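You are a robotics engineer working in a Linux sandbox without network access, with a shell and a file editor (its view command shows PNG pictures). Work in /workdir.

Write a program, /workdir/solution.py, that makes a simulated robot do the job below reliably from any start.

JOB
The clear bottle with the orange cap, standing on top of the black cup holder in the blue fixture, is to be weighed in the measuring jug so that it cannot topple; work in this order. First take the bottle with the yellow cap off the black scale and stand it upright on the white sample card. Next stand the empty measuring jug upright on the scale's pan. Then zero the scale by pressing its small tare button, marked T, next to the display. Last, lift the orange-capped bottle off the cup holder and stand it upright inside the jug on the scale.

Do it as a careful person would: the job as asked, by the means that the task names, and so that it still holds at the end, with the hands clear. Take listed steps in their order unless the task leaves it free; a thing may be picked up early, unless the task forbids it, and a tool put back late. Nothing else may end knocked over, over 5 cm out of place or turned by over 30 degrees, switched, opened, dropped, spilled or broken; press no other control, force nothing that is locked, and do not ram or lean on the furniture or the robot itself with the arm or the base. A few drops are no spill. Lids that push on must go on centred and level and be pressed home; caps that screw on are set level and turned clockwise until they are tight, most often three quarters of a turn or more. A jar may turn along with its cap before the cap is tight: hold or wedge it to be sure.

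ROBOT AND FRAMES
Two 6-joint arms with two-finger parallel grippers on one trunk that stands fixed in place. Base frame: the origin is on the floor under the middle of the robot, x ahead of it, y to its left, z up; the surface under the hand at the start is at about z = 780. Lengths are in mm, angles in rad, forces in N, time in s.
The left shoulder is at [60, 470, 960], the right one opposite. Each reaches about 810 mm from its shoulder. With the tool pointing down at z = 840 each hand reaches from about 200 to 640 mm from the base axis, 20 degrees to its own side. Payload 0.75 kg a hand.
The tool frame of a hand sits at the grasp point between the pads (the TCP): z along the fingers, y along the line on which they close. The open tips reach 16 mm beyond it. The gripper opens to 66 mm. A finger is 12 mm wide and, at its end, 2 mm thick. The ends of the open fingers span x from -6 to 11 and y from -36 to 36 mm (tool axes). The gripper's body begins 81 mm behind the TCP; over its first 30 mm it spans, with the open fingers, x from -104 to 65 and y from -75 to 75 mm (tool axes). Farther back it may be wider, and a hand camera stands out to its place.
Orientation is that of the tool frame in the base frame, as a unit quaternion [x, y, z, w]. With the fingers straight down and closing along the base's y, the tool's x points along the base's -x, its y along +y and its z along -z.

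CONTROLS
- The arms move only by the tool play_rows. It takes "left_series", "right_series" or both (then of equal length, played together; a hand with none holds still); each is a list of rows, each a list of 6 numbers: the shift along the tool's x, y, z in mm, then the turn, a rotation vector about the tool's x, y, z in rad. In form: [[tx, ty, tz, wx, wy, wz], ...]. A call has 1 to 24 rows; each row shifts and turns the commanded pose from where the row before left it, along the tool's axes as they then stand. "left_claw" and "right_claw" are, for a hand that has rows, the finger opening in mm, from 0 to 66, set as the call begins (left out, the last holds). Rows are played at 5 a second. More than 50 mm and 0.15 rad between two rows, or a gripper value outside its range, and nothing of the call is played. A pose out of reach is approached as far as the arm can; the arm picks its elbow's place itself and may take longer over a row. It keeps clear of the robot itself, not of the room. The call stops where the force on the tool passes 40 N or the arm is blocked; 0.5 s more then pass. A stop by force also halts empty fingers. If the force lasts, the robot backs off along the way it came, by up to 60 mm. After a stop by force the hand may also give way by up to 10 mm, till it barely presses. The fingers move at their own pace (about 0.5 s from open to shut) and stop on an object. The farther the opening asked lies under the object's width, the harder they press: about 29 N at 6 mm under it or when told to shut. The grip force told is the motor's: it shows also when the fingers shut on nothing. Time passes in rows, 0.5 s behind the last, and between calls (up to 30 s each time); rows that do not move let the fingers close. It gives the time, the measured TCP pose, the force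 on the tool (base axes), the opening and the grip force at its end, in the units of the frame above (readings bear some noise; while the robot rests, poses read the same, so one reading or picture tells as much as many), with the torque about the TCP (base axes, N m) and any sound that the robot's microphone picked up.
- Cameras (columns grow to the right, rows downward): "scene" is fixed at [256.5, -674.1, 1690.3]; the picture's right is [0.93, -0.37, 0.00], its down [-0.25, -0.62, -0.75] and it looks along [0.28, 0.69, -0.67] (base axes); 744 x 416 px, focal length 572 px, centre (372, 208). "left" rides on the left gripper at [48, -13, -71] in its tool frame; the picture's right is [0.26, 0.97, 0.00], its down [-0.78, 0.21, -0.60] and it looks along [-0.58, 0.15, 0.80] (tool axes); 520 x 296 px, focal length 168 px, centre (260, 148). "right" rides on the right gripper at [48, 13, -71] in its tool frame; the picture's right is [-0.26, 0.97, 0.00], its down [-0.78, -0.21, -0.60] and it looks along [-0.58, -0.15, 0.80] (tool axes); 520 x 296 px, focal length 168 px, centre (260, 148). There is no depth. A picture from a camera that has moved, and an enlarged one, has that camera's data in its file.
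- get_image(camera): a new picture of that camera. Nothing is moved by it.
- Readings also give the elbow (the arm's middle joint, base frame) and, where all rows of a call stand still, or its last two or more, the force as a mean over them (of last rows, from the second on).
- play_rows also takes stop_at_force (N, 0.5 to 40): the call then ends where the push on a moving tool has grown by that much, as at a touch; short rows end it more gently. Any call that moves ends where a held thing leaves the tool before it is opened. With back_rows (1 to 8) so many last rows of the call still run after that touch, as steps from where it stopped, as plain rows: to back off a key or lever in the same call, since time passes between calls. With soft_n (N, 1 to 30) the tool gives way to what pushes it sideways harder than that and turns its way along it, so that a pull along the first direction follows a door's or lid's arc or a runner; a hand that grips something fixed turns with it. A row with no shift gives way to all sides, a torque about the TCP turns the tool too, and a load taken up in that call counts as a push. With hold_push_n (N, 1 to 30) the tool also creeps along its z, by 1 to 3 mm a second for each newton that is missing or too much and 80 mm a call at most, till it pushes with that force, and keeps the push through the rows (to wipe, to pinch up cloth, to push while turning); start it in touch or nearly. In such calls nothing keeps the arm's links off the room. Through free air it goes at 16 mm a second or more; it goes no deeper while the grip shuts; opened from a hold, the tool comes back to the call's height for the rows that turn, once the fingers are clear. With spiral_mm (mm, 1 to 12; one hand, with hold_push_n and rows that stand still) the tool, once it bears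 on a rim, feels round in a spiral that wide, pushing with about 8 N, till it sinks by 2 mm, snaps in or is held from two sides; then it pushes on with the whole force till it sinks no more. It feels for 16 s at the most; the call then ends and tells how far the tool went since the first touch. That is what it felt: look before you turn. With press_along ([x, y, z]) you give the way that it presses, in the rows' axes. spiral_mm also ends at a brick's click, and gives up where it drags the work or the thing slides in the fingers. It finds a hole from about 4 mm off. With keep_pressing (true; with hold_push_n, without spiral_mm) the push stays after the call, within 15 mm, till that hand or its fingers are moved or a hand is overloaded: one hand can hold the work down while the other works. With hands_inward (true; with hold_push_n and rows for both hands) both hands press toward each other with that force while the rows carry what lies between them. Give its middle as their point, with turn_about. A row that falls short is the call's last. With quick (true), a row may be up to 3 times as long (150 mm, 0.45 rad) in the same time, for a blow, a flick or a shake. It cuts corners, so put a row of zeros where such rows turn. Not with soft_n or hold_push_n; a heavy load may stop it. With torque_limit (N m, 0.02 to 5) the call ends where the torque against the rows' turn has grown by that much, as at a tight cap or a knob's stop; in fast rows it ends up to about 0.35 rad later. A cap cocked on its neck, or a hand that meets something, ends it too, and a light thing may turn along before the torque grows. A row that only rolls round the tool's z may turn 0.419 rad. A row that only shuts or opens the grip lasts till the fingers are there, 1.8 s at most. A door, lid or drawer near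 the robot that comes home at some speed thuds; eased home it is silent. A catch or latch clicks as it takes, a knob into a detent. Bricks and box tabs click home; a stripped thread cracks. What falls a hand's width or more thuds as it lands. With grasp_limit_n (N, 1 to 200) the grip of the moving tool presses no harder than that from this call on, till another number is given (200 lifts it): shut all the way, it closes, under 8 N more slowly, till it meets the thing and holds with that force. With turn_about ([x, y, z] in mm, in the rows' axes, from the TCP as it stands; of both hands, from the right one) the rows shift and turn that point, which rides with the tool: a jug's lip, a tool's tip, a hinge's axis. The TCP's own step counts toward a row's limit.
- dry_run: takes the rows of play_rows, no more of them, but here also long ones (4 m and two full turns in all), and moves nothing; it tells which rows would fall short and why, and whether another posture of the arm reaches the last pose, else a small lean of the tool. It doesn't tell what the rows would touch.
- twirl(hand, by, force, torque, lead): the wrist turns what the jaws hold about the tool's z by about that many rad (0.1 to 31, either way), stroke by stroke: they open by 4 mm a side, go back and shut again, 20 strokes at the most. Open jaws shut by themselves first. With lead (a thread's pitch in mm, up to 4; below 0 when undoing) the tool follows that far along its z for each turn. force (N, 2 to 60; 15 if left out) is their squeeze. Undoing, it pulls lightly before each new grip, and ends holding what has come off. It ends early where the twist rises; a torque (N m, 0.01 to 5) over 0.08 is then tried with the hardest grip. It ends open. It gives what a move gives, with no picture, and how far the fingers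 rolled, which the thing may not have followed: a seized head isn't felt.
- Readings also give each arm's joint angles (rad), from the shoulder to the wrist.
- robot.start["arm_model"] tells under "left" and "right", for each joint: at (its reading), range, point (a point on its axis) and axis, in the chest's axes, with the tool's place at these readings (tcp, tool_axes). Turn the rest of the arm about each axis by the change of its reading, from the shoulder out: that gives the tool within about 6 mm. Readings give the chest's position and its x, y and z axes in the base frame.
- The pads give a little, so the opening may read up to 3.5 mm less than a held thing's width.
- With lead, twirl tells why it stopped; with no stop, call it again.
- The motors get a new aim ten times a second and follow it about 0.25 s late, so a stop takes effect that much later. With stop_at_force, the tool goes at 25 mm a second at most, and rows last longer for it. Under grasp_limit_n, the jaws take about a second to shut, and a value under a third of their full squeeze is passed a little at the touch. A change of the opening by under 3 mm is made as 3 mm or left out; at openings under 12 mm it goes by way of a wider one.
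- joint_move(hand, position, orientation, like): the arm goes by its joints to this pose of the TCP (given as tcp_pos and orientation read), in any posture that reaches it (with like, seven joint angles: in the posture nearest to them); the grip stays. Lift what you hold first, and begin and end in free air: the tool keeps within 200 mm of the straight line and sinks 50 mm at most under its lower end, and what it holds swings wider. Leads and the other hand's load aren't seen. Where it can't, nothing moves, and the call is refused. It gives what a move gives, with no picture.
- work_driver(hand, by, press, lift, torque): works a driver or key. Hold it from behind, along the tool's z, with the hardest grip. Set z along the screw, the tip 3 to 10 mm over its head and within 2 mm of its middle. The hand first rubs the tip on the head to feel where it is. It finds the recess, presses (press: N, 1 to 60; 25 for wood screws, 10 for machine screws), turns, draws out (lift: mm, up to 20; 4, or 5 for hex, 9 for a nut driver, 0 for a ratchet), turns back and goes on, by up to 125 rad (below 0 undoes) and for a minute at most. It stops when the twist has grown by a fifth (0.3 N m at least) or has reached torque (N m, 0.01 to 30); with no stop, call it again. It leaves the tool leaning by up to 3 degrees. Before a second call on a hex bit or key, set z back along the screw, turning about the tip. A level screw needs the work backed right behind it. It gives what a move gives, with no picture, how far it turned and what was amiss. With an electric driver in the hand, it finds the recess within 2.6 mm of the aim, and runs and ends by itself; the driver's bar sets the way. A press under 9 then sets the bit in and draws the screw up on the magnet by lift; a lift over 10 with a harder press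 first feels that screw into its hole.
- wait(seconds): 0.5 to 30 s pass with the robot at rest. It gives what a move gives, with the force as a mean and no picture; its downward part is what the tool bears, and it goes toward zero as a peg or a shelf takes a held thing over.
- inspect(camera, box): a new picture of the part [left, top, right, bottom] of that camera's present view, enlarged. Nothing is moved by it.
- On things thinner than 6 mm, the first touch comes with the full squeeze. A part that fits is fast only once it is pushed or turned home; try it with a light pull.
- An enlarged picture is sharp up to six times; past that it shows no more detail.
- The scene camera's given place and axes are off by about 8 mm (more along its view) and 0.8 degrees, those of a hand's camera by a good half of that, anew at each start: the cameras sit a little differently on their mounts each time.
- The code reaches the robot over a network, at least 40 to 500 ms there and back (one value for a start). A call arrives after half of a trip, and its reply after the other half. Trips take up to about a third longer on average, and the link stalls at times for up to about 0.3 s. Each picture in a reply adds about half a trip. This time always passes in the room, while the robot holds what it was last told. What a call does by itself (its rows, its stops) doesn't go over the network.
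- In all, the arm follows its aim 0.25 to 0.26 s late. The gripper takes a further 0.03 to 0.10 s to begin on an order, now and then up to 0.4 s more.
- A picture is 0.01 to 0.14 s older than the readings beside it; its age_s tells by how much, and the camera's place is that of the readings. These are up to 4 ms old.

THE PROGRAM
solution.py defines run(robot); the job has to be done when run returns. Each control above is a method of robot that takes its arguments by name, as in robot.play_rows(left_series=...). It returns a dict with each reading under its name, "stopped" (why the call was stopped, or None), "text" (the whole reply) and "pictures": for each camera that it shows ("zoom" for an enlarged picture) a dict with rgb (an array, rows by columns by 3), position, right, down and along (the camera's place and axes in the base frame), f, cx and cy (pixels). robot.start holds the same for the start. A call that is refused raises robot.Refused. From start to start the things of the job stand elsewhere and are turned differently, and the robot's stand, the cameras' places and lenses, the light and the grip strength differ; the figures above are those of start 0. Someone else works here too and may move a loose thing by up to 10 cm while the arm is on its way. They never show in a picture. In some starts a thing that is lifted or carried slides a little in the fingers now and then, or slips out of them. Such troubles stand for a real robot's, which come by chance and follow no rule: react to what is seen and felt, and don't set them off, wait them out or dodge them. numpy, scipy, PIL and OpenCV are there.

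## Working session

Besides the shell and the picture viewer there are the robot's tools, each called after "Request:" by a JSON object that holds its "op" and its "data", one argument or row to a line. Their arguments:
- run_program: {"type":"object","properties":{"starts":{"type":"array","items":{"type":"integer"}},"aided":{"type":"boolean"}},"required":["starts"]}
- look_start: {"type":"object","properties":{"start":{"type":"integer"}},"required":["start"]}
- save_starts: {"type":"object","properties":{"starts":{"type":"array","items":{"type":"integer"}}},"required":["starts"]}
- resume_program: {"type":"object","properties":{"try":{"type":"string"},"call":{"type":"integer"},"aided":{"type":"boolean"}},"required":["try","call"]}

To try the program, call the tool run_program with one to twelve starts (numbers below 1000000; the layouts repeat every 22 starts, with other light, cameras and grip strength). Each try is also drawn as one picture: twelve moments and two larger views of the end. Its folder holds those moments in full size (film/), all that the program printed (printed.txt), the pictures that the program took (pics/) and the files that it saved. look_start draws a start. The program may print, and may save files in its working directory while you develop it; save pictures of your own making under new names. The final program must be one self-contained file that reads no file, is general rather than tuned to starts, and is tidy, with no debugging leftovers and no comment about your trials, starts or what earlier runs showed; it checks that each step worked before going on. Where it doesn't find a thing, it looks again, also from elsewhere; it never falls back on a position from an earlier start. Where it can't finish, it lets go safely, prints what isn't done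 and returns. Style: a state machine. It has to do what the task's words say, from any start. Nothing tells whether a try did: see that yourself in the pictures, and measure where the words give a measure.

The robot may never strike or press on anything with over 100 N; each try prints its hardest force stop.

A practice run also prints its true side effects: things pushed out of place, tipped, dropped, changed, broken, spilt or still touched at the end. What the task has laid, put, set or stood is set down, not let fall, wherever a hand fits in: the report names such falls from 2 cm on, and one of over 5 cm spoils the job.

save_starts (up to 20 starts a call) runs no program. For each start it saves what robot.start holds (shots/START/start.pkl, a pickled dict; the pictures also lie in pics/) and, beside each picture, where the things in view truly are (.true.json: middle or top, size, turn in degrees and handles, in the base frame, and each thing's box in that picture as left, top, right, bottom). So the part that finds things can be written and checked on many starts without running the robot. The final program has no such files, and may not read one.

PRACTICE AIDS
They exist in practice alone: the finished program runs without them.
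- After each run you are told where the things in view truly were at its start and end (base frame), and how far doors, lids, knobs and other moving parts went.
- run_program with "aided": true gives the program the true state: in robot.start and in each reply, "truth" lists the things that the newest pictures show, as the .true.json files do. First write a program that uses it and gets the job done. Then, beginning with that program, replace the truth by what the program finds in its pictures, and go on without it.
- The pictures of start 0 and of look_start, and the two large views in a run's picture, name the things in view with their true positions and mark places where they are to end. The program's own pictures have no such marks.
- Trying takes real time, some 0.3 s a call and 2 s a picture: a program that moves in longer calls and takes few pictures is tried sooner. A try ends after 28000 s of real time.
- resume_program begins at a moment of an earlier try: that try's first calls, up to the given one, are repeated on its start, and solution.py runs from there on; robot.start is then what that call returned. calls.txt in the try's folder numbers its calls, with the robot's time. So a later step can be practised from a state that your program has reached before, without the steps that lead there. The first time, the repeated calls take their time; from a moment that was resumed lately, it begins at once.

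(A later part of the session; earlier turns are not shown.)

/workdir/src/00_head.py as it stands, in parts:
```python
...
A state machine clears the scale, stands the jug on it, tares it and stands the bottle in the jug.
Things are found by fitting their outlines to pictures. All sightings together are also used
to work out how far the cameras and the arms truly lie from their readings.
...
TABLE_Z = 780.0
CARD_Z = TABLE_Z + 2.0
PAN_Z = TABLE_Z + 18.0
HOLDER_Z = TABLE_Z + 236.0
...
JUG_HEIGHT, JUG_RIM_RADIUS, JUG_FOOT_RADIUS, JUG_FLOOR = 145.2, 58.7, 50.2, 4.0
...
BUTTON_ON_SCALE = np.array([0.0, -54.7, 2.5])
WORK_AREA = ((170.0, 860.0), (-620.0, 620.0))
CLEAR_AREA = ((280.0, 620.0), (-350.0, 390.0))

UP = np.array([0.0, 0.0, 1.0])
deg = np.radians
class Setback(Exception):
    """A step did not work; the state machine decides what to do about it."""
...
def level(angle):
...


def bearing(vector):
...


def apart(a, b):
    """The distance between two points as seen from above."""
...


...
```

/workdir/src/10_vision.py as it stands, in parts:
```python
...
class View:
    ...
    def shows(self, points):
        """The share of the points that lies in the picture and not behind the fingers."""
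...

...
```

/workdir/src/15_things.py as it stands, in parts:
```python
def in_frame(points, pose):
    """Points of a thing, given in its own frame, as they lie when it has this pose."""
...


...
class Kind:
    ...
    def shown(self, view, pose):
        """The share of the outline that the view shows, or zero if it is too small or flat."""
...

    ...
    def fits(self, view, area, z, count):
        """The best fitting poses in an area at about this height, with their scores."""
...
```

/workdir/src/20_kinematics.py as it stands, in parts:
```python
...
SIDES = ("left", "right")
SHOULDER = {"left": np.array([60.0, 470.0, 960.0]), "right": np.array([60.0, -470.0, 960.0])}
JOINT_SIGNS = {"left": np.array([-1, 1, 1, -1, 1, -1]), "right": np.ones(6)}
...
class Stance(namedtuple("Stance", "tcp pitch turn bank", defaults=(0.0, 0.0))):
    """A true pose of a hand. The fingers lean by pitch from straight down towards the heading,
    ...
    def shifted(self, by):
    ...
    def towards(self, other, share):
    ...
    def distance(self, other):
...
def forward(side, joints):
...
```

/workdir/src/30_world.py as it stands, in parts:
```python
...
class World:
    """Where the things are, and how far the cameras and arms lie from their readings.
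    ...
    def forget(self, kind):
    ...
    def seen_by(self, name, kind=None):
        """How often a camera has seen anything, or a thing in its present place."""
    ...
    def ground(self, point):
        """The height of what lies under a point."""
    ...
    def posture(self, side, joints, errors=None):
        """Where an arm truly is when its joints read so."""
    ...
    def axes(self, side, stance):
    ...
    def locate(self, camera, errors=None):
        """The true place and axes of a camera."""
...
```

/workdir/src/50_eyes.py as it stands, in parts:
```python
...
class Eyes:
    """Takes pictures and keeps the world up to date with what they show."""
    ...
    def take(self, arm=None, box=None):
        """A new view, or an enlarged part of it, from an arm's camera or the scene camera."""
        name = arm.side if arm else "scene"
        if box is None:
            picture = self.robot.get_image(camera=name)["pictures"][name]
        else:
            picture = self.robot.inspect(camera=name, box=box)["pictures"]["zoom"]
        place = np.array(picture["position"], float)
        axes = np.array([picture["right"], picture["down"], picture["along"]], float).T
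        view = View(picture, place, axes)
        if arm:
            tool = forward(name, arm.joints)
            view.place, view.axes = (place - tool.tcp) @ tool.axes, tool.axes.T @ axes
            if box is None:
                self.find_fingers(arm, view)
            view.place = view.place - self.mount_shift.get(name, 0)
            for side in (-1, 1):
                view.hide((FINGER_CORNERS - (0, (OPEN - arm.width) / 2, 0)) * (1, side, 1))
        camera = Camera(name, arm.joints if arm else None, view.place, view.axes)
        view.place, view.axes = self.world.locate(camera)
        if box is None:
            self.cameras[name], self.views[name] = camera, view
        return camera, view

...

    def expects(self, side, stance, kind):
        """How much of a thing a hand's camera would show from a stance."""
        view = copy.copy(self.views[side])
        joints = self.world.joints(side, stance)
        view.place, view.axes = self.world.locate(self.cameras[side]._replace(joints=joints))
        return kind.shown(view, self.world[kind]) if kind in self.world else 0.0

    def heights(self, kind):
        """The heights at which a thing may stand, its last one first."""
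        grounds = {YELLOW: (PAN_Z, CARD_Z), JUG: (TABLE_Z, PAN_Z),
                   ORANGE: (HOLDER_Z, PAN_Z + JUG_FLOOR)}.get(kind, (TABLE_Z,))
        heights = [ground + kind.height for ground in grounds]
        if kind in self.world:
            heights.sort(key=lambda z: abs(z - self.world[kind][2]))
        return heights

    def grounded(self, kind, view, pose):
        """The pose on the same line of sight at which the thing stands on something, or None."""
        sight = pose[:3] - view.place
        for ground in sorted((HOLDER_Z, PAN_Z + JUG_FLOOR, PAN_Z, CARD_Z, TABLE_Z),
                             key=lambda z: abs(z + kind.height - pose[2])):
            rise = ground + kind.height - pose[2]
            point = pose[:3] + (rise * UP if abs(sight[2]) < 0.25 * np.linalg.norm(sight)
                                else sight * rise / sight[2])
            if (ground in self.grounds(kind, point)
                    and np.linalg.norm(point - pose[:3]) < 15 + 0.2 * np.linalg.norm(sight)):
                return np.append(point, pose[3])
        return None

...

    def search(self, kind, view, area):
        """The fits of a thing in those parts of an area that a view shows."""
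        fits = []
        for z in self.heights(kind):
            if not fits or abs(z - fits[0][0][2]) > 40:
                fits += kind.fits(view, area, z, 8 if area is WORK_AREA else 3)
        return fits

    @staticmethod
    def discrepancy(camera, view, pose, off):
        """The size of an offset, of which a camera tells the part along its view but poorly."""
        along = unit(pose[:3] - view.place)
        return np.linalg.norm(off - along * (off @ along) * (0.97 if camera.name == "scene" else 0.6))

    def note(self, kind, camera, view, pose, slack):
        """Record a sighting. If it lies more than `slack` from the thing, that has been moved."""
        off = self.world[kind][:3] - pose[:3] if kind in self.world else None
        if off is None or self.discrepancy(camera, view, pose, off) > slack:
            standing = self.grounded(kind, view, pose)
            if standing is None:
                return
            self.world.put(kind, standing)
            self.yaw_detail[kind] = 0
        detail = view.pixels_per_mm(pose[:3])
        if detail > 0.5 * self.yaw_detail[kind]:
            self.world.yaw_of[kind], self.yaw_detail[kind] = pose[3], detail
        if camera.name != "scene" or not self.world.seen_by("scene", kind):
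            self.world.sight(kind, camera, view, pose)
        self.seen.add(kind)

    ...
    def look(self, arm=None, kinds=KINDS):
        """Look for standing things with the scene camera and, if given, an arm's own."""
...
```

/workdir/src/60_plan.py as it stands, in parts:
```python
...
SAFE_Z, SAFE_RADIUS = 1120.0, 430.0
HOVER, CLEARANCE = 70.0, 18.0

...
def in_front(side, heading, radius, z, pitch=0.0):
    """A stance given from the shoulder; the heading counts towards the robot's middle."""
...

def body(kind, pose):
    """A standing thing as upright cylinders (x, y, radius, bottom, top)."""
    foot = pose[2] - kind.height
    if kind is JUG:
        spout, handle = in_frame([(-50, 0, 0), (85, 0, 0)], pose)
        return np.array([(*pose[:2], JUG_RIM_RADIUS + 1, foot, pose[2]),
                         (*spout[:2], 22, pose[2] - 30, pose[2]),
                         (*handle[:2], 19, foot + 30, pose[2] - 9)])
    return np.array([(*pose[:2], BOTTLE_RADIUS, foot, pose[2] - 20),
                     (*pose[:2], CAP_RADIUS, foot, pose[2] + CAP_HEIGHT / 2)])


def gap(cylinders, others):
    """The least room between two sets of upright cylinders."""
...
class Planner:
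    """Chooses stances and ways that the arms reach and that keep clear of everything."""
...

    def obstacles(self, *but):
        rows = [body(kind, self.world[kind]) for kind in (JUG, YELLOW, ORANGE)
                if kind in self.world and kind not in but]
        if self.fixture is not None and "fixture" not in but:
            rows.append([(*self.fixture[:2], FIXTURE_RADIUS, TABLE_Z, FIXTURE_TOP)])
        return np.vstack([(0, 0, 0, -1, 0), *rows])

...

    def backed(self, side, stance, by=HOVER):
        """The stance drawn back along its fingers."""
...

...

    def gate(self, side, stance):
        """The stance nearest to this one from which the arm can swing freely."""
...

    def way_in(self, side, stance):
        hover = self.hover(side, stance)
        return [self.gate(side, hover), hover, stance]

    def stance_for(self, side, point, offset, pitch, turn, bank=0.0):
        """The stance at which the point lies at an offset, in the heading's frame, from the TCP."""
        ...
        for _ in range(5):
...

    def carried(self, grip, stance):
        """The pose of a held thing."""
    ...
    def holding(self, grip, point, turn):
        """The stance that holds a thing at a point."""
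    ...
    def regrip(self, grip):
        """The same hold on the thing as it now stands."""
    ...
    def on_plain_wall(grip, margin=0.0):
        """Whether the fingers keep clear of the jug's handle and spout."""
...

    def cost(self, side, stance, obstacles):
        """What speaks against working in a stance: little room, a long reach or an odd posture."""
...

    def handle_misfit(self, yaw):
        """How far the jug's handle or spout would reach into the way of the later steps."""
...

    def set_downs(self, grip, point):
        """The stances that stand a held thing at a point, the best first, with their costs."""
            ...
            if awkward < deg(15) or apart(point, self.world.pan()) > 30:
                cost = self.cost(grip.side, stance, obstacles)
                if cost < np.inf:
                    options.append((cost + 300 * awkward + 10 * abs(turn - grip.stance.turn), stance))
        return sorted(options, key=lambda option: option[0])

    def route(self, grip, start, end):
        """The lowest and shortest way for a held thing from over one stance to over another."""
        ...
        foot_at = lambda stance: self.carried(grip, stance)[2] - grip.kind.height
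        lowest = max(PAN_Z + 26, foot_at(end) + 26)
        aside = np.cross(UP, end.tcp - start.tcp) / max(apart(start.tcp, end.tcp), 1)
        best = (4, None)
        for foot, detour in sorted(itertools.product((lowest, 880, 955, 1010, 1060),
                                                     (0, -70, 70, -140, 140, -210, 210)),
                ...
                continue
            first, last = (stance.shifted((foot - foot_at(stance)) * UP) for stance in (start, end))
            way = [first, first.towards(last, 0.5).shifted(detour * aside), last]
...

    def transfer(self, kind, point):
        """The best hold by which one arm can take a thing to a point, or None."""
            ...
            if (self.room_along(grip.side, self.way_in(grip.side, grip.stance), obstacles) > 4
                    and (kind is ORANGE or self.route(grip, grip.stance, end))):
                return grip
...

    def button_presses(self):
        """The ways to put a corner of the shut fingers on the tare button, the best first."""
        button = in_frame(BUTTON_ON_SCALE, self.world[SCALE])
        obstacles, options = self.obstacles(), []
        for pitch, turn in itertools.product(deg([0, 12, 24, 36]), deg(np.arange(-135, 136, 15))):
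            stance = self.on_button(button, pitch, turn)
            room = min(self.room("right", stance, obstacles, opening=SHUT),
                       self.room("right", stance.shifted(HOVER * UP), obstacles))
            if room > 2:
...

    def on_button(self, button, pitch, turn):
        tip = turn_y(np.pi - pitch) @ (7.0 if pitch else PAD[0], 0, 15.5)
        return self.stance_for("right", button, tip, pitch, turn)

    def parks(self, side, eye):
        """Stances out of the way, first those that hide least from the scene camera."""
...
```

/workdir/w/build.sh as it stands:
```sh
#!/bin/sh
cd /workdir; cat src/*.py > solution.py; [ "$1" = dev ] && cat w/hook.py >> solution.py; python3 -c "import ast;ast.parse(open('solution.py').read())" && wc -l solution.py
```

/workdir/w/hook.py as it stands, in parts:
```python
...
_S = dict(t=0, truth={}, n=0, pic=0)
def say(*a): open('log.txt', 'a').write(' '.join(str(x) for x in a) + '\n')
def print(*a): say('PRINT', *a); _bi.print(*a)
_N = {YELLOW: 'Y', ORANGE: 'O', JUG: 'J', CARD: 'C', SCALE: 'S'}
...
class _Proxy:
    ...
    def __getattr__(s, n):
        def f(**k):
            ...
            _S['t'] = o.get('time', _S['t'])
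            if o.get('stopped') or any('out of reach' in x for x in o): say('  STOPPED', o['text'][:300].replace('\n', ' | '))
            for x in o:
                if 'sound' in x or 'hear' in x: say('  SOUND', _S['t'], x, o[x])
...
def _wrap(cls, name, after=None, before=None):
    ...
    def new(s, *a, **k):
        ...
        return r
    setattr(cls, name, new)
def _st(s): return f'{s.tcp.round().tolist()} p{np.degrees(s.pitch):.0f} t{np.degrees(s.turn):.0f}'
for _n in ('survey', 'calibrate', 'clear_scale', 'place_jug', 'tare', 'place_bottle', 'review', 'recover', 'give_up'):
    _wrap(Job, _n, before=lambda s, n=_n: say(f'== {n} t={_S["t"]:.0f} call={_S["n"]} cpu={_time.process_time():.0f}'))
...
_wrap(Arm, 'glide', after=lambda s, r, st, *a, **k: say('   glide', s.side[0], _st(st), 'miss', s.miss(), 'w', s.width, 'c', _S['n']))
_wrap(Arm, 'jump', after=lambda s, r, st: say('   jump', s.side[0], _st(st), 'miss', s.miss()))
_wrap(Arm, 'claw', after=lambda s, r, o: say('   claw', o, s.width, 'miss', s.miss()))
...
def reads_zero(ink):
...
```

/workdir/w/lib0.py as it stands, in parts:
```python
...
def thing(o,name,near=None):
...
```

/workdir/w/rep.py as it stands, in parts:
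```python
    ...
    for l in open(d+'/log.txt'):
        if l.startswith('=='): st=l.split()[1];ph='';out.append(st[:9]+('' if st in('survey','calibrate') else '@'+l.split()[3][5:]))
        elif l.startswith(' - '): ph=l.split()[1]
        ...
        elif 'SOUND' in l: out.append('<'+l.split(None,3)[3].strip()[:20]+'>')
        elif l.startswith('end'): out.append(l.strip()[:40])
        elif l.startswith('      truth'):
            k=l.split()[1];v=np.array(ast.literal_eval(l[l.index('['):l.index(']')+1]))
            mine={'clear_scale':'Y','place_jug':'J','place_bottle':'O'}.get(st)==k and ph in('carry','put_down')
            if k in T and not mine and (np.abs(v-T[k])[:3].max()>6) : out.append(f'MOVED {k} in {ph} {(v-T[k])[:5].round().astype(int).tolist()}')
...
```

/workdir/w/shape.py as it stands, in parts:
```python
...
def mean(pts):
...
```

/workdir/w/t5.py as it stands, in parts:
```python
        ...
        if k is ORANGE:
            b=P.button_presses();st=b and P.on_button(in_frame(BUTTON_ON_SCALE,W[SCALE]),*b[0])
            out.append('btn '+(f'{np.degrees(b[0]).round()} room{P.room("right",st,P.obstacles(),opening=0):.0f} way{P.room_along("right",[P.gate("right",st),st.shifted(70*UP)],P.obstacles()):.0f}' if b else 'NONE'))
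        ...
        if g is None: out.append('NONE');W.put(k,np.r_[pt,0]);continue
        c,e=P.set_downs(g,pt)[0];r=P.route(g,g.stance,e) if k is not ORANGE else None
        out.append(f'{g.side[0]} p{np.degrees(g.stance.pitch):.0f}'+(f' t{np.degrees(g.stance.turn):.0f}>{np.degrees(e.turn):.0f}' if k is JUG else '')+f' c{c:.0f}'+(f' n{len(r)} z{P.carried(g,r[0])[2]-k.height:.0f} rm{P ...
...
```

```bash
cd /workdir
cat > src/40_arm.py <<'E'


# ------------------------------------------------------------------------------------ motion

OPEN, SHUT = 66.0, 0.0
PAD = np.array([2.5, 0.0, 0.0])
# How far the soft joints come to rest from their aim after turning backwards and forwards.
USUAL_LAG = np.array([[0.004, 0.028, 0.017, 0.002, 0.010, 0.002],
                      [-0.003, 0.002, -0.002, -0.002, -0.003, -0.004]])
LEARNING_JOINTS = np.array([1, 1, 1, 0, 1, 0])
# With the elbow straighter than this, the friction of shoulder and elbow reads as a hard push
# on the tool if they turn against each other.
STRETCHED = 1.2


def eased(length, pace):
    """The shares of a way that are reached row by row, starting and ending softly."""
    count = int(length / pace) + 2
    return (1 - np.cos(np.arange(1, count + 1) * np.pi / count)) / 2


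class Arm:
    """Moves one arm to true stances, aiming off by what its joints are found to lag."""

    def __init__(self, robot, world, side):
        self.robot, self.world, self.side = robot, world, side
        self.lag, self.direction = USUAL_LAG.copy(), np.zeros(6)
        self.read(robot.start)
        self.stance, self.goal, self.aim = None, self.joints, self.joints

    def read(self, reply):
        self.joints = np.delete(reply[self.side + "_joint angles"], 2) * JOINT_SIGNS[self.side]
        self.width = reply[self.side + "_grip_width"]
        self.clicked = "click" in str(reply.get("heard"))

    def check(self, reply):
        """Take in a reply and raise a setback if its call was cut short."""
        self.read(reply)
        if reply["stopped"] or any("out of reach" in key for key in reply):
            self.aim, self.direction = self.joints, np.zeros(6)
            self.stance = self.stance and self.stance._replace(tcp=self.tcp())
            raise Setback(f"the {self.side} arm was stopped: {reply['stopped'] or 'out of reach'}")

    def tcp(self):
        return self.world.posture(self.side, self.joints).tcp

    def miss(self):
        return self.tcp() - self.stance.tcp

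    def joints_for(self, stance):
        joints = self.world.joints(self.side, stance)
        if joints is None:
            raise Setback(f"the {self.side} hand does not reach")
        return joints

    def aims_for(self, goals):
        """The aims that bring the joints to these goals, one after the other."""
        self.goal, aims = self.joints, []
        for goal in goals:
            change = goal - self.goal
            self.direction = np.where(np.abs(change) > 0.0015, np.sign(change), self.direction)
            sinking = 2 * change[1] + change[2]
            if goal[2] < STRETCHED and abs(sinking) > 0.0015:
                self.direction[1:3] = np.sign(sinking)
            self.goal = np.where(change * self.direction > 0, goal, self.goal)
            aims.append(self.goal - self.lag.mean(0) - self.direction * np.diff(self.lag.T)[:, 0] / 2)
        return aims

    def learn(self):
        error = np.clip(self.joints - self.goal, -0.02, 0.02) * LEARNING_JOINTS
        self.lag += error * [self.direction < 0, self.direction > 0]
        self.lag = np.clip(self.lag, USUAL_LAG - 0.04, USUAL_LAG + 0.04)

    def play(self, aims, claw=None):
        """Play the rows that lead the commanded pose through these aims."""
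        steps = [self.aim]
        for aim in aims:
            pieces = int(np.abs(aim - steps[-1]) @ (19, 19, 13, 8, 8, 8)) + 1
            steps += list(np.linspace(steps[-1], aim, pieces + 1)[1:])
        poses = [forward(self.side, step) for step in steps]
        rows = [[*map(float, (b.tcp - a.tcp) @ a.axes),
                 *map(float, Rotation.from_matrix(a.axes.T @ b.axes).as_rotvec())]
                for a, b in zip(poses, poses[1:])]
        grip = {} if claw is None else {self.side + "_claw": float(claw)}
        for first in range(0, len(rows), 24):
            series = {self.side + "_series": rows[first:first + 24]}
            reply = self.robot.play_rows(**series, **grip)
            self.aim = steps[min(first + 24, len(rows))]
            self.check(reply)

    def swing(self, aim):
        """Turn the joints straight to an aim."""
        pose = forward(self.side, aim)
        reply = self.robot.joint_move(
            hand=self.side, position=pose.tcp.tolist(),
            orientation=Rotation.from_matrix(pose.axes).as_quat().tolist(),
            like=np.insert(aim * JOINT_SIGNS[self.side], 2, 0.0).tolist())
        self.aim = aim
        self.check(reply)

    def follow(self, goals):
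        """Lead the joints through goals: by rows, except where the wrist is too straight for them."""
        aims = self.aims_for(goals)
        bends = [aim[4] for aim in (self.aim, *aims)]
        if min(bends) > 0.12 or max(bends) < -0.12:
            self.play(aims)
        else:
            for aim in aims[::-3][::-1]:
                self.swing(aim)

    def jump(self, stance):
        """Go by the joints, through free air, to a stance."""
        self.swing(self.aims_for([self.joints_for(stance)])[0])
        self.stance = stance

    def stairs(self, stance):
        """The corners of a way that rises and sinks in turn, so that the shoulder and the elbow
        never turn against each other."""
        first = self.joints[1:3]
        change = self.joints_for(stance)[1:3] - first
        against = min(change.max(), -change.min())
        corners, count = [], int(against / 0.12) + 1
        for step in range(count if against > 0.003 else 0):
            for share, turned in ((0.5, np.minimum(change, 0)), (1, change)):
                on_line = self.stance.towards(stance, (step + share) / count)
                joints = self.joints_for(on_line)
                wanted = np.r_[joints[0], first + (step * change + turned) / count, joints[3:]]
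                corners.append(on_line.shifted(forward(self.side, wanted).wrist
                                               - forward(self.side, joints).wrist))
        return corners or [stance]

    def glide(self, stance, pace=20.0, learning=True):
        """Go to a stance at about `pace` mm a row: straight, but by stairs at a long reach."""
        way = [self.stance.towards(stance, share)
               for share in eased(self.stance.distance(stance), pace)]
        goals = [self.joints_for(each) for each in way]
        for stretched, part in itertools.groupby(range(len(way)), lambda k: goals[k][2] < STRETCHED):
            part = list(part)
            for end in self.stairs(way[part[-1]]) if stretched else [way[part[-1]]]:
                shares = eased(self.stance.distance(end), pace)[:, None]
                self.follow(self.joints + shares * (self.joints_for(end) - self.joints)
                            if stretched else [goals[k] for k in part])
                self.stance = end
                if learning:
                    self.learn()

    def settle(self, stance, pace=20.0, within=2.0):
        """Go to a stance and correct until the hand is truly there."""
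        for _ in range(4):
            self.glide(stance, pace)
            if np.linalg.norm(self.miss()) < within:
                return
        if np.linalg.norm(self.miss()) > within + 5:
            raise Setback(f"something holds the {self.side} hand back")

    def touch_down(self, depth, step, till_click=False):
        """Sink in short steps until the hand no longer follows."""
        trailing = min(self.miss()[2], 2.0)
        for _ in range(int(depth / step)):
            before, lower = self.tcp()[2], self.stance.shifted(-step * UP)
            self.follow([self.joints_for(lower)])
            self.stance = lower
            stuck = before - self.tcp()[2] < 0.4 * step and self.miss()[2] > trailing + 5
            if stuck or till_click and self.clicked:
                return
        raise Setback(f"the {self.side} hand met nothing on its way down")

    def relax(self):
        """Stop pressing on anything, and stay."""
        self.direction, self.stance = np.zeros(6), self.stance._replace(tcp=self.tcp())
        self.follow([self.joints])

    def claw(self, opening):
        self.play([self.aim] * 3, opening)

    def loosen(self):
        """Open the fingers so gently that what they held stays at rest."""
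        for opening in (self.width + 2, self.width + 7, OPEN):
            self.claw(min(opening, OPEN))
E
python3 - <<'E'
s=open('src/50_eyes.py').read()
a=s.index('    def heights(self, kind):'); b=s.index('    def grounded(')
s=s[:a]+'''    def heights(self, kind):
        """The heights at which a thing is to be looked for."""
        if kind in self.world:
            return [self.world[kind][2]]
        grounds = {YELLOW: [PAN_Z], ORANGE: [HOLDER_Z, PAN_Z]}.get(kind, [TABLE_Z])
        return [ground + kind.height for ground in grounds]

'''+s[b:]
a=s.index('    def search(self, kind, view, area):'); b=s.index('    @staticmethod')
s=s[:a]+'''    def search(self, kind, view, area):
        """The fits of a thing in those parts of an area that a view shows."""
        count = 8 if area is WORK_AREA else 3
        return [fit for z in self.heights(kind) for fit in kind.fits(view, area, z, count)]

'''+s[b:]
open('src/50_eyes.py','w').write(s)

s=open('src/60_plan.py').read()
s=s.replace("HOVER, CLEARANCE = 70.0, 18.0","ABOVE, LIFT, CLEARANCE = 34.0, 28.0, 18.0")
a=s.index('    def backed('); b=s.index('    def gate(')
s=s[:a]+'''    def raised(self, side, stance, by):
        """The stance lifted: straight up, but also drawn in a little at a long reach."""
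        joints = self.world.joints(side, stance)
        inwards = 0.4 * np.clip(by, 0, 70) if joints is not None and joints[2] < 1.0 else 0.0
        return stance.shifted(by * UP - inwards * outwards(side, stance.tcp))

    def hover(self, side, stance):
        """Where the hand waits before it goes to a stance, and has that place in view."""
        over = self.raised(side, stance, ABOVE)
        for back in (55, 25, 0):
            hover = over.shifted(-back * self.world.axes(side, stance)[:, 2])
            if self.world.joints(side, hover) is not None:
                break
        return hover

'''+s[b:]
a=s.index('    def gate('); b=s.index('    def stance_for(')
s=s[:a]+'''    def way_in(self, side, stance):
        hover = self.hover(side, stance)
        return [gate(side, hover), hover, self.raised(side, stance, ABOVE), stance]

'''+s[b:]
s=s.replace('''def body(kind, pose):''','''def outwards(side, point):
    return level(bearing(point[:3] - SHOULDER[side]))


def gate(side, stance):
    """The stance nearest to this one from which the arm can swing freely."""
    radius = np.clip(apart(stance.tcp, SHOULDER[side]), 250 + 130 * np.sin(stance.pitch), SAFE_RADIUS)
    x, y, _ = SHOULDER[side] + radius * outwards(side, stance.tcp)
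    return stance._replace(tcp=np.array([x, y, max(SAFE_Z, stance.tcp[2])]))


def vantage(side, point):
    """A stance in free air from which a hand's camera looks down on a point."""
    return gate(side, Stance(point[:3] - 130 * outwards(side, point), 0.0))


def standing(kind, point, ground):
    """Where a thing's pose lies when it stands on a ground at a point."""
    return np.array([point[0], point[1], ground + kind.height])


def body(kind, pose):''')
a=s.index('    def cost('); b=s.index('    def handle_misfit(')
s=s[:a]+'''    def cost(self, side, stance, obstacles, grip=None):
        """What speaks against working in a stance: little room, a long reach or an odd posture."""
        stances = [stance, self.raised(side, stance, ABOVE), self.hover(side, stance)]
        room = min(self.room(side, each, obstacles, held)
                   for each, held in zip(stances, (grip, grip, None)))
        if room < 4:
            return np.inf
        elbow = min(self.world.joints(side, each)[2] for each in stances)
        return (4 * max(0, 40 - room) + 100 * max(0, STRETCHED - elbow) + 30 * stance.pitch
                + 15 * abs(stance.turn))

'''+s[b:]
s=s.replace("cost = self.cost(grip.side, stance, obstacles)\n                if cost < np.inf:\n                    options","cost = self.cost(grip.side, stance, obstacles, grip)\n                if cost < np.inf:\n                    options")
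s=s.replace("lowest = max(PAN_Z + 26, foot_at(end) + 26)","lowest = max(PAN_Z, foot_at(end)) + LIFT")
s=s.replace("first, last = (stance.shifted((foot - foot_at(stance)) * UP) for stance in (start, end))","first, last = (self.raised(grip.side, each, foot - foot_at(each)) for each in (start, end))")
s=s.replace("(lowest, 880, 955, 1010, 1060)","(lowest, 880, 965, 1010, 1065)")
s=s.replace("and (kind is ORANGE or self.route(grip, grip.stance, end))):","and self.route(grip, grip.stance, end)):")
s=s.replace('''    def button_presses(self):''','''    def stopovers(self, kind):
        """Free places on the table that both arms reach, the handiest first."""
        grid = itertools.product(*(np.arange(low + 40, high, 40) for low, high in CLEAR_AREA))
        points = [standing(kind, point, TABLE_Z) for point in grid
                  if all(self.world.ground(np.r_[point, 0] + 85 * level(angle)) == TABLE_Z
                         for angle in deg(np.arange(0, 360, 30)))]
        points = [point for point in points if apart(point, self.world[kind]) > 60
                  and gap(body(kind, np.append(point, 0)), self.obstacles(kind)) > 50]
        return sorted(points, key=lambda point: max(apart(point, at) for at in SHOULDER.values()))

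    def button_presses(self):''')
s=s.replace("stance.shifted(HOVER * UP), obstacles))","stance.shifted(2 * ABOVE * UP), obstacles))")
s=s.replace('''    def obstacles(self, *but):''','''    def obstacles(self, *but):
        """Upright cylinders for the fixture and for all standing things but those named."""''')
s=s.replace(' and "fixture" not in but','')
open('src/60_plan.py','w').write(s)
s=open('src/00_head.py').read()
s=s.replace("CLEAR_AREA = ((280.0, 620.0), (-350.0, 390.0))","CLEAR_AREA = ((270.0, 620.0), (-350.0, 340.0))")
open('src/00_head.py','w').write(s)
E
cat > src/70_job.py <<'E'


# ----------------------------------------------------------------------------------- the job

class State(Enum):
    """The states of the job; each is handled by the method of its name."""

    SURVEY = auto()
    CALIBRATE = auto()
    CHOOSE = auto()
    SEARCH = auto()
    APPROACH = auto()
    PICK_UP = auto()
    CARRY = auto()
    PUT_DOWN = auto()
    TARE = auto()
    REVIEW = auto()
    RECOVER = auto()
    GIVE_UP = auto()
    DONE = auto()


Step = namedtuple("Step", "words kind")
CLEAR_SCALE = Step("stand the yellow-capped bottle on the card", YELLOW)
PLACE_JUG = Step("stand the jug on the scale", JUG)
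ZERO_SCALE = Step("zero the scale", None)
PLACE_BOTTLE = Step("stand the orange-capped bottle in the jug", ORANGE)
STEPS = (CLEAR_SCALE, PLACE_JUG, ZERO_SCALE, PLACE_BOTTLE)
VISITS_ALLOWED = {State.CHOOSE: 14, State.RECOVER: 12, State.SEARCH: 4}


class Job:
    """The state machine. Each state does one thing, checks it and names the next state."""

    def __init__(self, robot):
        self.robot, self.world = robot, World()
        self.eyes, self.planner = Eyes(robot, self.world), Planner(self.world)
        self.arms = {side: Arm(robot, self.world, side) for side in SIDES}
        self.parked, self.unseen, self.visits = set(), set(), Counter()
        self.step = self.grip = self.stopover = None
        self.holding = self.tared = False

    def run(self):
        state = State.SURVEY
        while state is not State.DONE:
            self.visits[state, self.step] += 1
            if self.visits[state, self.step] > VISITS_ALLOWED.get(state, 8):
                state = State.GIVE_UP
            state = self.attempt(getattr(self, state.name.lower())) or State.RECOVER

    def attempt(self, action):
        """Do something; if that fails, say why and give None."""
        try:
            return action()
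        except (Setback, self.robot.Refused) as why:
            print(f"Setback in {action.__name__.replace('_', ' ')}: {why}")
            return None

    # What is done and what comes next.

    def stands_at(self, kind, point, within):
        return kind in self.world and apart(self.world[kind], point) < within

    def is_done(self, step):
        world = self.world
        filled = (JUG in world and self.stands_at(ORANGE, world[JUG], 30)
                  and world[ORANGE][2] < HOLDER_Z)
        if step is CLEAR_SCALE:
            return CARD in world and self.stands_at(YELLOW, world[CARD], 14)
        if step is PLACE_JUG:
            return (SCALE in world and self.stands_at(JUG, world.pan(), 30 if filled else 14)
                    and (filled or self.planner.handle_misfit(world[JUG][3]) < deg(28)))
        return self.tared if step is ZERO_SCALE else filled

    def next_step(self):
        return next((step for step in STEPS if not self.is_done(step)), None)

    def destination(self):
        """Where the thing of the present step is to stand next, as the room now is."""
        if self.stopover is not None:
            return self.stopover
        if self.step is CLEAR_SCALE:
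            return standing(YELLOW, self.world[CARD], CARD_Z)
        if self.step is PLACE_JUG:
            return standing(JUG, self.world.pan(), PAN_Z)
        return standing(ORANGE, self.world[JUG], PAN_Z + JUG_FLOOR)

    # The states.

    def survey(self):
        """Clear the scene camera's view and find the things."""
        for choice in range(3):
            self.park(choice)
            if len(self.eyes.look()) == len(KINDS):
                break
        return State.CALIBRATE

    def calibrate(self):
        """Let each hand look at the things from several sides, to learn where it truly is."""
        for side in SIDES:
            self.eyes.take(self.work_with(side))
            for pitch, z in ((deg(15), 1180), (deg(50), 1130), (0.0, 1130)):
                self.look_from(side, self.best_lookout(side, pitch, z))
        return State.CHOOSE

    def choose(self):
        """Take up the first step that is not done, and plan how to hold its thing."""
        if any(kind not in self.world for kind in KINDS):
            return State.SEARCH
        if self.planner.fixture is None:
            self.planner.fixture = self.world[ORANGE]
        if any(self.world.seen_by(side) < 4 for side in SIDES):
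            return State.CALIBRATE
        self.step, self.stopover = self.next_step(), None
        if self.step is None:
            return State.REVIEW
        if self.step is not CLEAR_SCALE and self.is_done(PLACE_BOTTLE):
            return State.GIVE_UP
        if self.step is ZERO_SCALE:
            return State.TARE
        for self.stopover in [None, *self.planner.stopovers(self.step.kind)[:12]]:
            self.grip = self.planner.transfer(self.step.kind, self.destination())
            if self.grip:
                return State.APPROACH
        raise Setback(f"no hand can bring {self.step.kind.name} to its place")

    def search(self):
        """Look for what is missing, with the arms elsewhere and then with the hands' cameras."""
        visit = self.visits[State.SEARCH, self.step]
        self.park(visit % 3)
        self.eyes.look()
        for side, heading in itertools.product(SIDES, (30, 55, 5)):
            if any(kind not in self.world for kind in KINDS):
                self.work_with(side)
                self.look_from(side, in_front(side, deg(heading), 250 + 40 * visit, SAFE_Z + 50))
        return State.CHOOSE

    def approach(self):
        """Bring the hand near the thing and see whether the planned hold still suits."""
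        kind, planned = self.grip.kind, self.grip
        arm = self.work_with(planned.side)
        self.go_to(arm, self.planner.hover(arm.side, planned.stance))
        if kind not in self.eyes.look(arm) and kind not in self.unseen:
            self.unseen.add(kind)
            self.world.forget(kind)
            raise Setback(f"{kind.name} is not seen where it was")
        self.unseen.discard(kind)
        self.grip = self.planner.regrip(planned)
        suits = (planned.stance.distance(self.grip.stance) < 15 and self.next_step() is self.step
                 and self.planner.set_downs(self.grip, self.destination())
                 and (kind is not JUG or self.planner.on_plain_wall(self.grip, deg(8))))
        return State.PICK_UP if suits else State.CHOOSE

    def pick_up(self):
        """Lower the open fingers round the cap or over the wall, and shut them."""
        arm, grip = self.arms[self.grip.side], self.grip
        arm.settle(self.planner.raised(arm.side, grip.stance, ABOVE), pace=10, within=4)
        self.eyes.look(kinds=[grip.kind])
        if self.planner.regrip(grip).stance.distance(grip.stance) > 5:
            arm.glide(self.planner.hover(arm.side, grip.stance), pace=10)
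            return State.CHOOSE
        arm.glide(self.planner.raised(arm.side, grip.stance, 12), pace=8)
        arm.settle(grip.stance, pace=6, within=2.5)
        self.holding = True
        self.world.forget(grip.kind)
        self.tared = self.tared and grip.kind is not JUG
        arm.claw(SHUT)
        self.check_grip()
        return State.CARRY

    def carry(self):
        """Take the held thing to over its place, and see that the place is still there."""
        point = self.destination()
        ends = self.planner.set_downs(self.grip, point)
        if not ends:
            return self.put_back()
        self.bring_over(ends[0][1])
        self.eyes.look(kinds=[kind for kind in KINDS if kind is not self.grip.kind])
        if self.next_step() is not self.step:
            return self.put_back()
        return State.PUT_DOWN if apart(point, self.destination()) < 8 else State.CARRY

    def put_down(self):
        """Lower the held thing until it stands, let go, draw back and look at it."""
        arm, grip = self.arms[self.grip.side], self.grip
        end = self.planner.holding(grip, self.destination(), arm.stance.turn)
        if grip.kind is ORANGE and self.stopover is None:
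            self.enter_jug(arm, end)
        self.set_down(end)
        if grip.kind not in self.eyes.look(arm):
            self.world.forget(grip.kind)
        return State.CHOOSE

    def tare(self):
        """Press the button with the shut fingers and read the display."""
        presses, failures = self.planner.button_presses(), self.visits[State.TARE, self.step] - 1
        if not presses:
            raise Setback("the tare button cannot be reached")
        press = presses[failures // 2 % len(presses)]
        arm = self.work_with("right")
        planned = self.planner.on_button(*press)
        self.go_to(arm, planned.shifted(2 * ABOVE * UP))
        self.eyes.look(arm)
        stance = self.planner.on_button(*press)
        if self.next_step() is not ZERO_SCALE or planned.distance(stance) > 15:
            return State.CHOOSE
        arm.claw(SHUT)
        arm.glide(stance.shifted(26 * UP), pace=12)
        arm.settle(stance.shifted(10 * UP), pace=8, within=1.5)
        arm.touch_down(30, step=2, till_click=failures % 2 == 0)
        arm.relax()
        arm.glide(stance.shifted(2 * ABOVE * UP), pace=12)
        self.look_from("right", vantage("right", self.world[SCALE]))
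        self.tared = self.eyes.reads_zero(arm)
        if not self.tared:
            raise Setback("the display does not show zero")
        return State.CHOOSE

    def review(self):
        """With the hands clear, see that everything still stands."""
        self.park()
        unseen = {YELLOW, JUG, ORANGE} - self.eyes.look()
        for side, kind in itertools.product(SIDES, (YELLOW, ORANGE, JUG)):
            if kind in unseen:
                self.work_with(side)
                unseen -= self.look_from(side, vantage(side, self.world[kind]))
        for kind in unseen - {JUG}:
            self.world.forget(kind)
        if self.next_step():
            return State.CHOOSE
        self.park(sides=[side for side in SIDES if side not in self.parked])
        print("The job is done.")
        return State.DONE

    def recover(self):
        """Go on with what is still held; otherwise get the hands clear and look afresh."""
        if self.holding and self.has_grip():
            return State.CARRY
        self.clear_hands()
        self.eyes.look()
        return State.CHOOSE

    def give_up(self):
        """Stand down what is held, draw back and tell what is left."""
        for action in (self.put_back, self.stand_below):
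            if self.holding and self.has_grip():
                self.attempt(action)
        self.attempt(self.clear_hands)
        for step in STEPS:
            if not self.is_done(step):
                print("Not done:", step.words)
        return State.DONE

    # Moving the empty hands.

    def withdraw(self, arm):
        """Bring a hand up to where it can swing freely."""
        if arm.stance and gate(arm.side, arm.stance).distance(arm.stance) > 25:
            arm.glide(gate(arm.side, arm.stance), pace=30)

    def go_to(self, arm, stance):
        """Bring an empty hand, by way of free air, to a stance near the things."""
        if not arm.stance or arm.stance.distance(stance) > 25:
            self.withdraw(arm)
            arm.jump(gate(arm.side, stance))
        if arm.width < OPEN - 2:
            arm.claw(OPEN)
        arm.settle(stance, pace=25, within=5)

    def park(self, choice=0, sides=SIDES):
        eye = self.robot.start["pictures"]["scene"]["position"]
        for side in sorted(sides, key=lambda side: side in self.parked):
            self.withdraw(self.arms[side])
            self.arms[side].jump(self.planner.parks(side, eye)[2 * choice])
            self.parked.add(side)

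    def work_with(self, side):
        """Get the other arm out of the way."""
        self.park(sides=[other for other in SIDES if other != side and other not in self.parked])
        self.parked.discard(side)
        return self.arms[side]

    def clear_hands(self):
        """Open what is shut on nothing, rise from among the things and park."""
        for arm in self.arms.values():
            if self.holding and arm.side == self.grip.side:
                self.holding = False
                arm.loosen()
            if arm.stance and gate(arm.side, arm.stance).distance(arm.stance) > 25:
                arm.glide(self.planner.raised(arm.side, arm.stance, ABOVE), pace=10)
        self.park()

    def best_lookout(self, side, pitch, z):
        """The stance of this pitch and height from which a hand's camera shows most things."""
        obstacles = self.planner.obstacles()
        stances = [in_front(side, heading, radius + 120 * np.sin(pitch), z, pitch)
                   for heading in deg(np.arange(0, 71, 10)) for radius in (240, 300, 360, 420)]
        return max((stance for stance in stances if self.planner.room(side, stance, obstacles) > 60
                    and self.world.joints(side, stance)[2] > STRETCHED),
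                   key=lambda stance: self.eyes.worth(side, stance))

    def look_from(self, side, stance):
        arm = self.arms[side]
        self.withdraw(arm)
        arm.jump(stance)
        arm.claw(OPEN)
        return self.eyes.look(arm)

    # Moving what is held.

    def has_grip(self):
        low, high = (0.8, 9) if self.grip.kind is JUG else (28, 47)
        return low < self.arms[self.grip.side].width < high

    def check_grip(self):
        if not self.has_grip():
            raise Setback(f"{self.grip.kind.name} is not in the fingers")

    def bring_over(self, end):
        """Carry the held thing to over where a stance would stand it."""
        arm = self.arms[self.grip.side]
        way = self.planner.route(self.grip, arm.stance, end)
        if not way:
            raise Setback(f"there is no way for {self.grip.kind.name}")
        for stance in way:
            arm.settle(stance, pace=18 if arm.stance.distance(stance) > 70 else 8, within=7)
            self.check_grip()

    def enter_jug(self, arm, end):
        """Lower the bottle past the jug's rim, and stop if it comes to bear on that."""
        arm.settle(end.shifted((JUG_HEIGHT + LIFT) * UP), pace=12, within=3)
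        for height in (JUG_HEIGHT + 4, JUG_HEIGHT - 10, JUG_HEIGHT - 30, 70):
            arm.glide(end.shifted(height * UP), pace=9, learning=False)
            self.check_grip()
            if arm.miss()[2] > 7:
                raise Setback("the bottle does not go into the jug")
            arm.learn()

    def set_down(self, end):
        """Lower the held thing from just over a stance until it stands, and leave it."""
        arm = self.arms[self.grip.side]
        arm.settle(self.planner.raised(arm.side, end, LIFT - 4), pace=8, within=3)
        arm.glide(end.shifted(14 * UP), pace=5, learning=False)
        self.check_grip()
        self.release(30)

    def release(self, depth):
        """Feel for the ground under the held thing, open the fingers and draw back."""
        arm, grip = self.arms[self.grip.side], self.grip
        arm.touch_down(depth, step=3)
        arm.relax()
        pose = self.planner.carried(grip, arm.stance)
        pose[2] = min((ground + grip.kind.height for ground in self.eyes.grounds(grip.kind, pose)),
                      key=lambda z: abs(z - pose[2]))
        self.holding = False
        self.world.put(grip.kind, pose)
        arm.loosen()
        for stance in self.planner.way_in(arm.side, arm.stance)[2:0:-1]:
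            arm.glide(stance, pace=10)

    def put_back(self):
        """Stand the held thing where it was taken from."""
        self.bring_over(self.grip.stance)
        self.set_down(self.grip.stance)
        return State.CHOOSE

    def stand_below(self):
        """Stand the held thing on whatever lies under it."""
        self.release(self.arms[self.grip.side].tcp()[2] - TABLE_Z)


def run(robot):
    Job(robot).run()
E
python3 - <<'E'
s=open('/workdir/src/60_plan.py').read()
s=s.replace('''        button = in_frame(BUTTON_ON_SCALE, self.world[SCALE])
        obstacles, options = self.obstacles(), []''','''        obstacles, options = self.obstacles(), []''').replace("self.on_button(button, pitch, turn)","self.on_button(pitch, turn)")
s=s.replace('''    def on_button(self, button, pitch, turn):
''','''    def on_button(self, pitch, turn):
        button = in_frame(BUTTON_ON_SCALE, self.world[SCALE])
''')
open('/workdir/src/60_plan.py','w').write(s)
s=open('/workdir/src/50_eyes.py').read()
a=s.index('    def expects('); b=s.index('    def heights(')
s=s[:a]+'''    def worth(self, side, stance):
        """How much a hand's camera would show of the things from a stance, and from how near."""
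        view = copy.copy(self.views[side])
        joints = self.world.joints(side, stance)
        view.place, view.axes = self.world.locate(self.cameras[side]._replace(joints=joints))
        poses = {kind: self.world[kind] for kind in KINDS if kind in self.world}
        return sum(max(kind.shown(view, pose) - 0.6, 0) / (400 + apart(stance.tcp, pose))
                   for kind, pose in poses.items())

'''+s[b:]
s=s.replace('''            standing = self.grounded(kind, view, pose)
            if standing is None:
                return
            self.world.put(kind, standing)''','''            grounded = self.grounded(kind, view, pose)
            if grounded is None:
                return
            self.world.put(kind, grounded)''')
open('/workdir/src/50_eyes.py','w').write(s)
s=open('/workdir/w/hook.py').read()
a=s.index("for _n in ('survey'"); b=s.index("_wrap(Arm, 'jump'")
s=s[:a]+'''for _n in ('survey', 'calibrate', 'search', 'approach', 'pick_up', 'carry', 'put_down', 'tare', 'review', 'recover', 'give_up', 'put_back'):
    _wrap(Job, _n, before=lambda s, n=_n: say(f'== {n} {_N.get(s.step and s.step.kind, "-")} t={_S["t"]:.0f} call={_S["n"]} cpu={_time.process_time():.0f}', 'stopover' if s.stopover is not None else ''))
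_wrap(Job, 'release', before=lambda s, *a: say(f' - release t={_S["t"]:.0f} call={_S["n"]}'))
_wrap(Arm, 'glide', after=lambda s, r, st, *a, **k: say('   glide', s.side[0], _st(st), 'miss', s.miss(), 'w', s.width, 'c', _S['n'], 'q3', round(s.joints[2], 2), 'F', round(_S.pop('F', 0))))
_wrap(Arm, 'touch_down', after=lambda s, r, *a, **k: say('   touch', s.side[0], _st(s.stance), 'miss', s.miss(), 'w', s.width, 'c', _S['n'], 'F', round(_S.pop('F', 0))))
'''+s[b:]
s=s.replace("    setattr(cls, name, new)","    new.__name__ = name; setattr(cls, name, new)")
s=s.replace("""say('  STOPPED', o['text'][:300].replace('\\n', ' | '))""","""say('  STOPPED', n, o.get('stopped'), [(x, o[x]) for x in o if 'out of reach' in x], [(o[h + '_joint angles'], o[h + '_force'], o[h + '_grip_width']) for h in SIDES if h == k.get('hand') or h + '_series' in k])
            for h in SIDES:
                if h == k.get('hand') or h + '_series' in k: _S['F'] = max(_S.get('F', 0), np.linalg.norm(o[h + '_force']))""")
open('/workdir/w/hook.py','w').write(s)
s=open('/workdir/w/rep.py').read()
s=s.replace("""st=l.split()[1];ph='';out.append(st[:9]+('' if st in('survey','calibrate') else '@'+l.split()[3][5:]))""","""w=l.split();ph=w[1];st=w[2];out.append({'approach':'ap'+st+'@'+w[4][5:],'pick_up':'pk','carry':'ca','put_down':'pd'}.get(ph,ph+'@'+w[4][5:])+('*' if 'stopover' in l else ''))""")
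s=s.replace("""{'clear_scale':'Y','place_jug':'J','place_bottle':'O'}.get(st)==k and ph in('carry','put_down')""","""st==k and ph in('carry','put_down','put_back','release')""")
s=s.replace("""        elif l.startswith('end'): out.append(l.strip()[:40])""","""        elif l.startswith('end'): w=l.split();out.append(f't{float(w[2]):.0f} n{w[4]} cpu{float(w[6]):.0f} Fmax{F}')
        elif l.startswith(('   glide','   touch')): F=max(F,int(l.split()[-1]))""").replace("tilt={}","tilt={};F=0").replace("l[6:70]","l[6:110]")
open('/workdir/w/rep.py','w').write(s)
s=open('/workdir/w/t5.py').read()
s=s.replace("P.on_button(in_frame(BUTTON_ON_SCALE,W[SCALE]),*b[0])","P.on_button(*b[0])").replace('P.gate(','gate(').replace(" if k is not ORANGE else None","")
open('/workdir/w/t5.py','w').write(s)
E
cd /workdir; python3 w/t5.py; w/build.sh dev
```

```text
0 l p45 c24 n2 z826 rm93 | l p15 t-30>15 c20 n2 z826 rm106 | btn [36.  0.] room31 way34 | r p90 c47 n2 z1065 rm37 0.8
1 l p70 c41 n2 z826 rm45 | l p42 t-15>0 c26 n2 z826 rm109 | btn [36.  0.] room31 way38 | r p84 c44 n2 z1065 rm37 0.6
2 l p70 c37 n2 z826 rm45 | r p42 t0>-60 c48 n2 z826 rm103 | btn [36. 30.] room31 way26 | r p90 c47 n2 z1065 rm37 0.8
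3 l p70 c37 n2 z826 rm45 | r p30 t-45>-15 c25 n2 z826 rm69 | btn [36.  0.] room27 way43 | r p90 c47 n2 z1065 rm37 1.1
4 l p60 c31 n2 z826 rm62 | l p42 t-60>0 c32 n2 z826 rm115 | btn [36.  0.] room31 way38 | r p90 c47 n2 z1065 rm37 0.7
5 l p78 c41 n2 z965 rm40 | r p30 t45>45 c31 n2 z826 rm62 | btn [36. 30.] room31 way27 | r p84 c44 n2 z1065 rm37 1.2
6 l p30 c16 n2 z826 rm84 | l p15 t15>15 c15 n2 z826 rm80 | btn [36.  0.] room26 way34 | r p90 c47 n2 z1065 rm37 1.2
7 l p60 c31 n2 z826 rm62 | l p42 t-15>15 c35 n2 z826 rm57 | btn [36. 30.] room11 way17 | r p90 c47 n2 z1065 rm37 0.8
8 l p70 c37 n3 z826 rm45 | l p42 t15>-15 c48 n2 z826 rm46 | btn [36.  0.] room31 way40 | r p90 c47 n2 z1065 rm37 0.8
9 l p60 c31 n2 z826 rm62 | l p15 t15>0 c10 n2 z826 rm80 | btn [36.  0.] room31 way33 | r p90 c47 n2 z1065 rm37 0.8
10 r p60 c132 n2 z880 rm12 | r p15 t0>-60 c34 n2 z826 rm28 | btn [36. 30.] room31 way15 | r p78 c55 n2 z1065 rm37 0.8
11 l p45 c24 n2 z826 rm88 | l p42 t15>-45 c44 n2 z880 rm74 | btn [36.  0.] room31 way38 | r p90 c47 n2 z1065 rm37 0.6
12 l p70 c37 n2 z826 rm45 | r p42 t0>-30 c41 n2 z826 rm115 | btn [36.  0.] room28 way42 | r p90 c47 n2 z1065 rm37 0.8
13 l p60 c31 n2 z826 rm62 | l p30 t-90>0 c31 n2 z826 rm100 | btn [36.  0.] room31 way36 | r p90 c47 n2 z1065 rm37 0.6
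14 l p45 c24 n2 z826 rm34 | l p42 t30>-30 c40 n2 z826 rm108 | btn [36.  0.] room31 way39 | r p90 c47 n2 z1065 rm37 0.5
15 l p60 c31 n2 z826 rm62 | l p42 t-45>15 c40 n2 z826 rm85 | btn [36.  0.] room31 way39 | r p90 c47 n2 z1065 rm37 0.6
16 l p45 c24 n2 z826 rm51 | l p0 t-15>-45 c22 n2 z826 rm101 | btn [36.  0.] room31 way33 | r p90 c47 n2 z1065 rm37 0.5
17 r p70 c58 n2 z826 rm60 | r p0 t-30>-60 c21 n2 z826 rm21 | btn [36. 30.] room31 way17 | r p90 c47 n2 z1065 rm37 0.9
18 l p78 c41 n3 z826 rm31 | r p30 t-15>-75 c46 n2 z826 rm65 | btn [36. 30.] room31 way25 | r p90 c47 n2 z1065 rm37 0.9
19 r p45 c77 n2 z826 rm43 | r p15 t45>15 c17 n2 z826 rm91 | btn [36. 30.] room31 way18 | r p90 c47 n2 z1065 rm37 1.0
20 l p70 c37 n2 z826 rm45 | l p42 t60>-15 c64 n2 z826 rm66 | btn [ 24. -60.] room3 way29 | r p90 c121 n2 z1065 rm37 1.0
21 l p45 c24 n2 z826 rm88 | l p30 t0>0 c16 n2 z826 rm81 | btn [36.  0.] room31 way36 | r p90 c47 n2 z1065 rm37 0.7
1651 solution.py
```

```bash
cd /workdir && sed -i 's/100 \* max(0, STRETCHED - elbow) + 30 \* stance.pitch/150 * max(0, 1.05 - elbow) + 40 * stance.pitch/' src/60_plan.py && w/build.sh dev
```

```text
1651 solution.py
```

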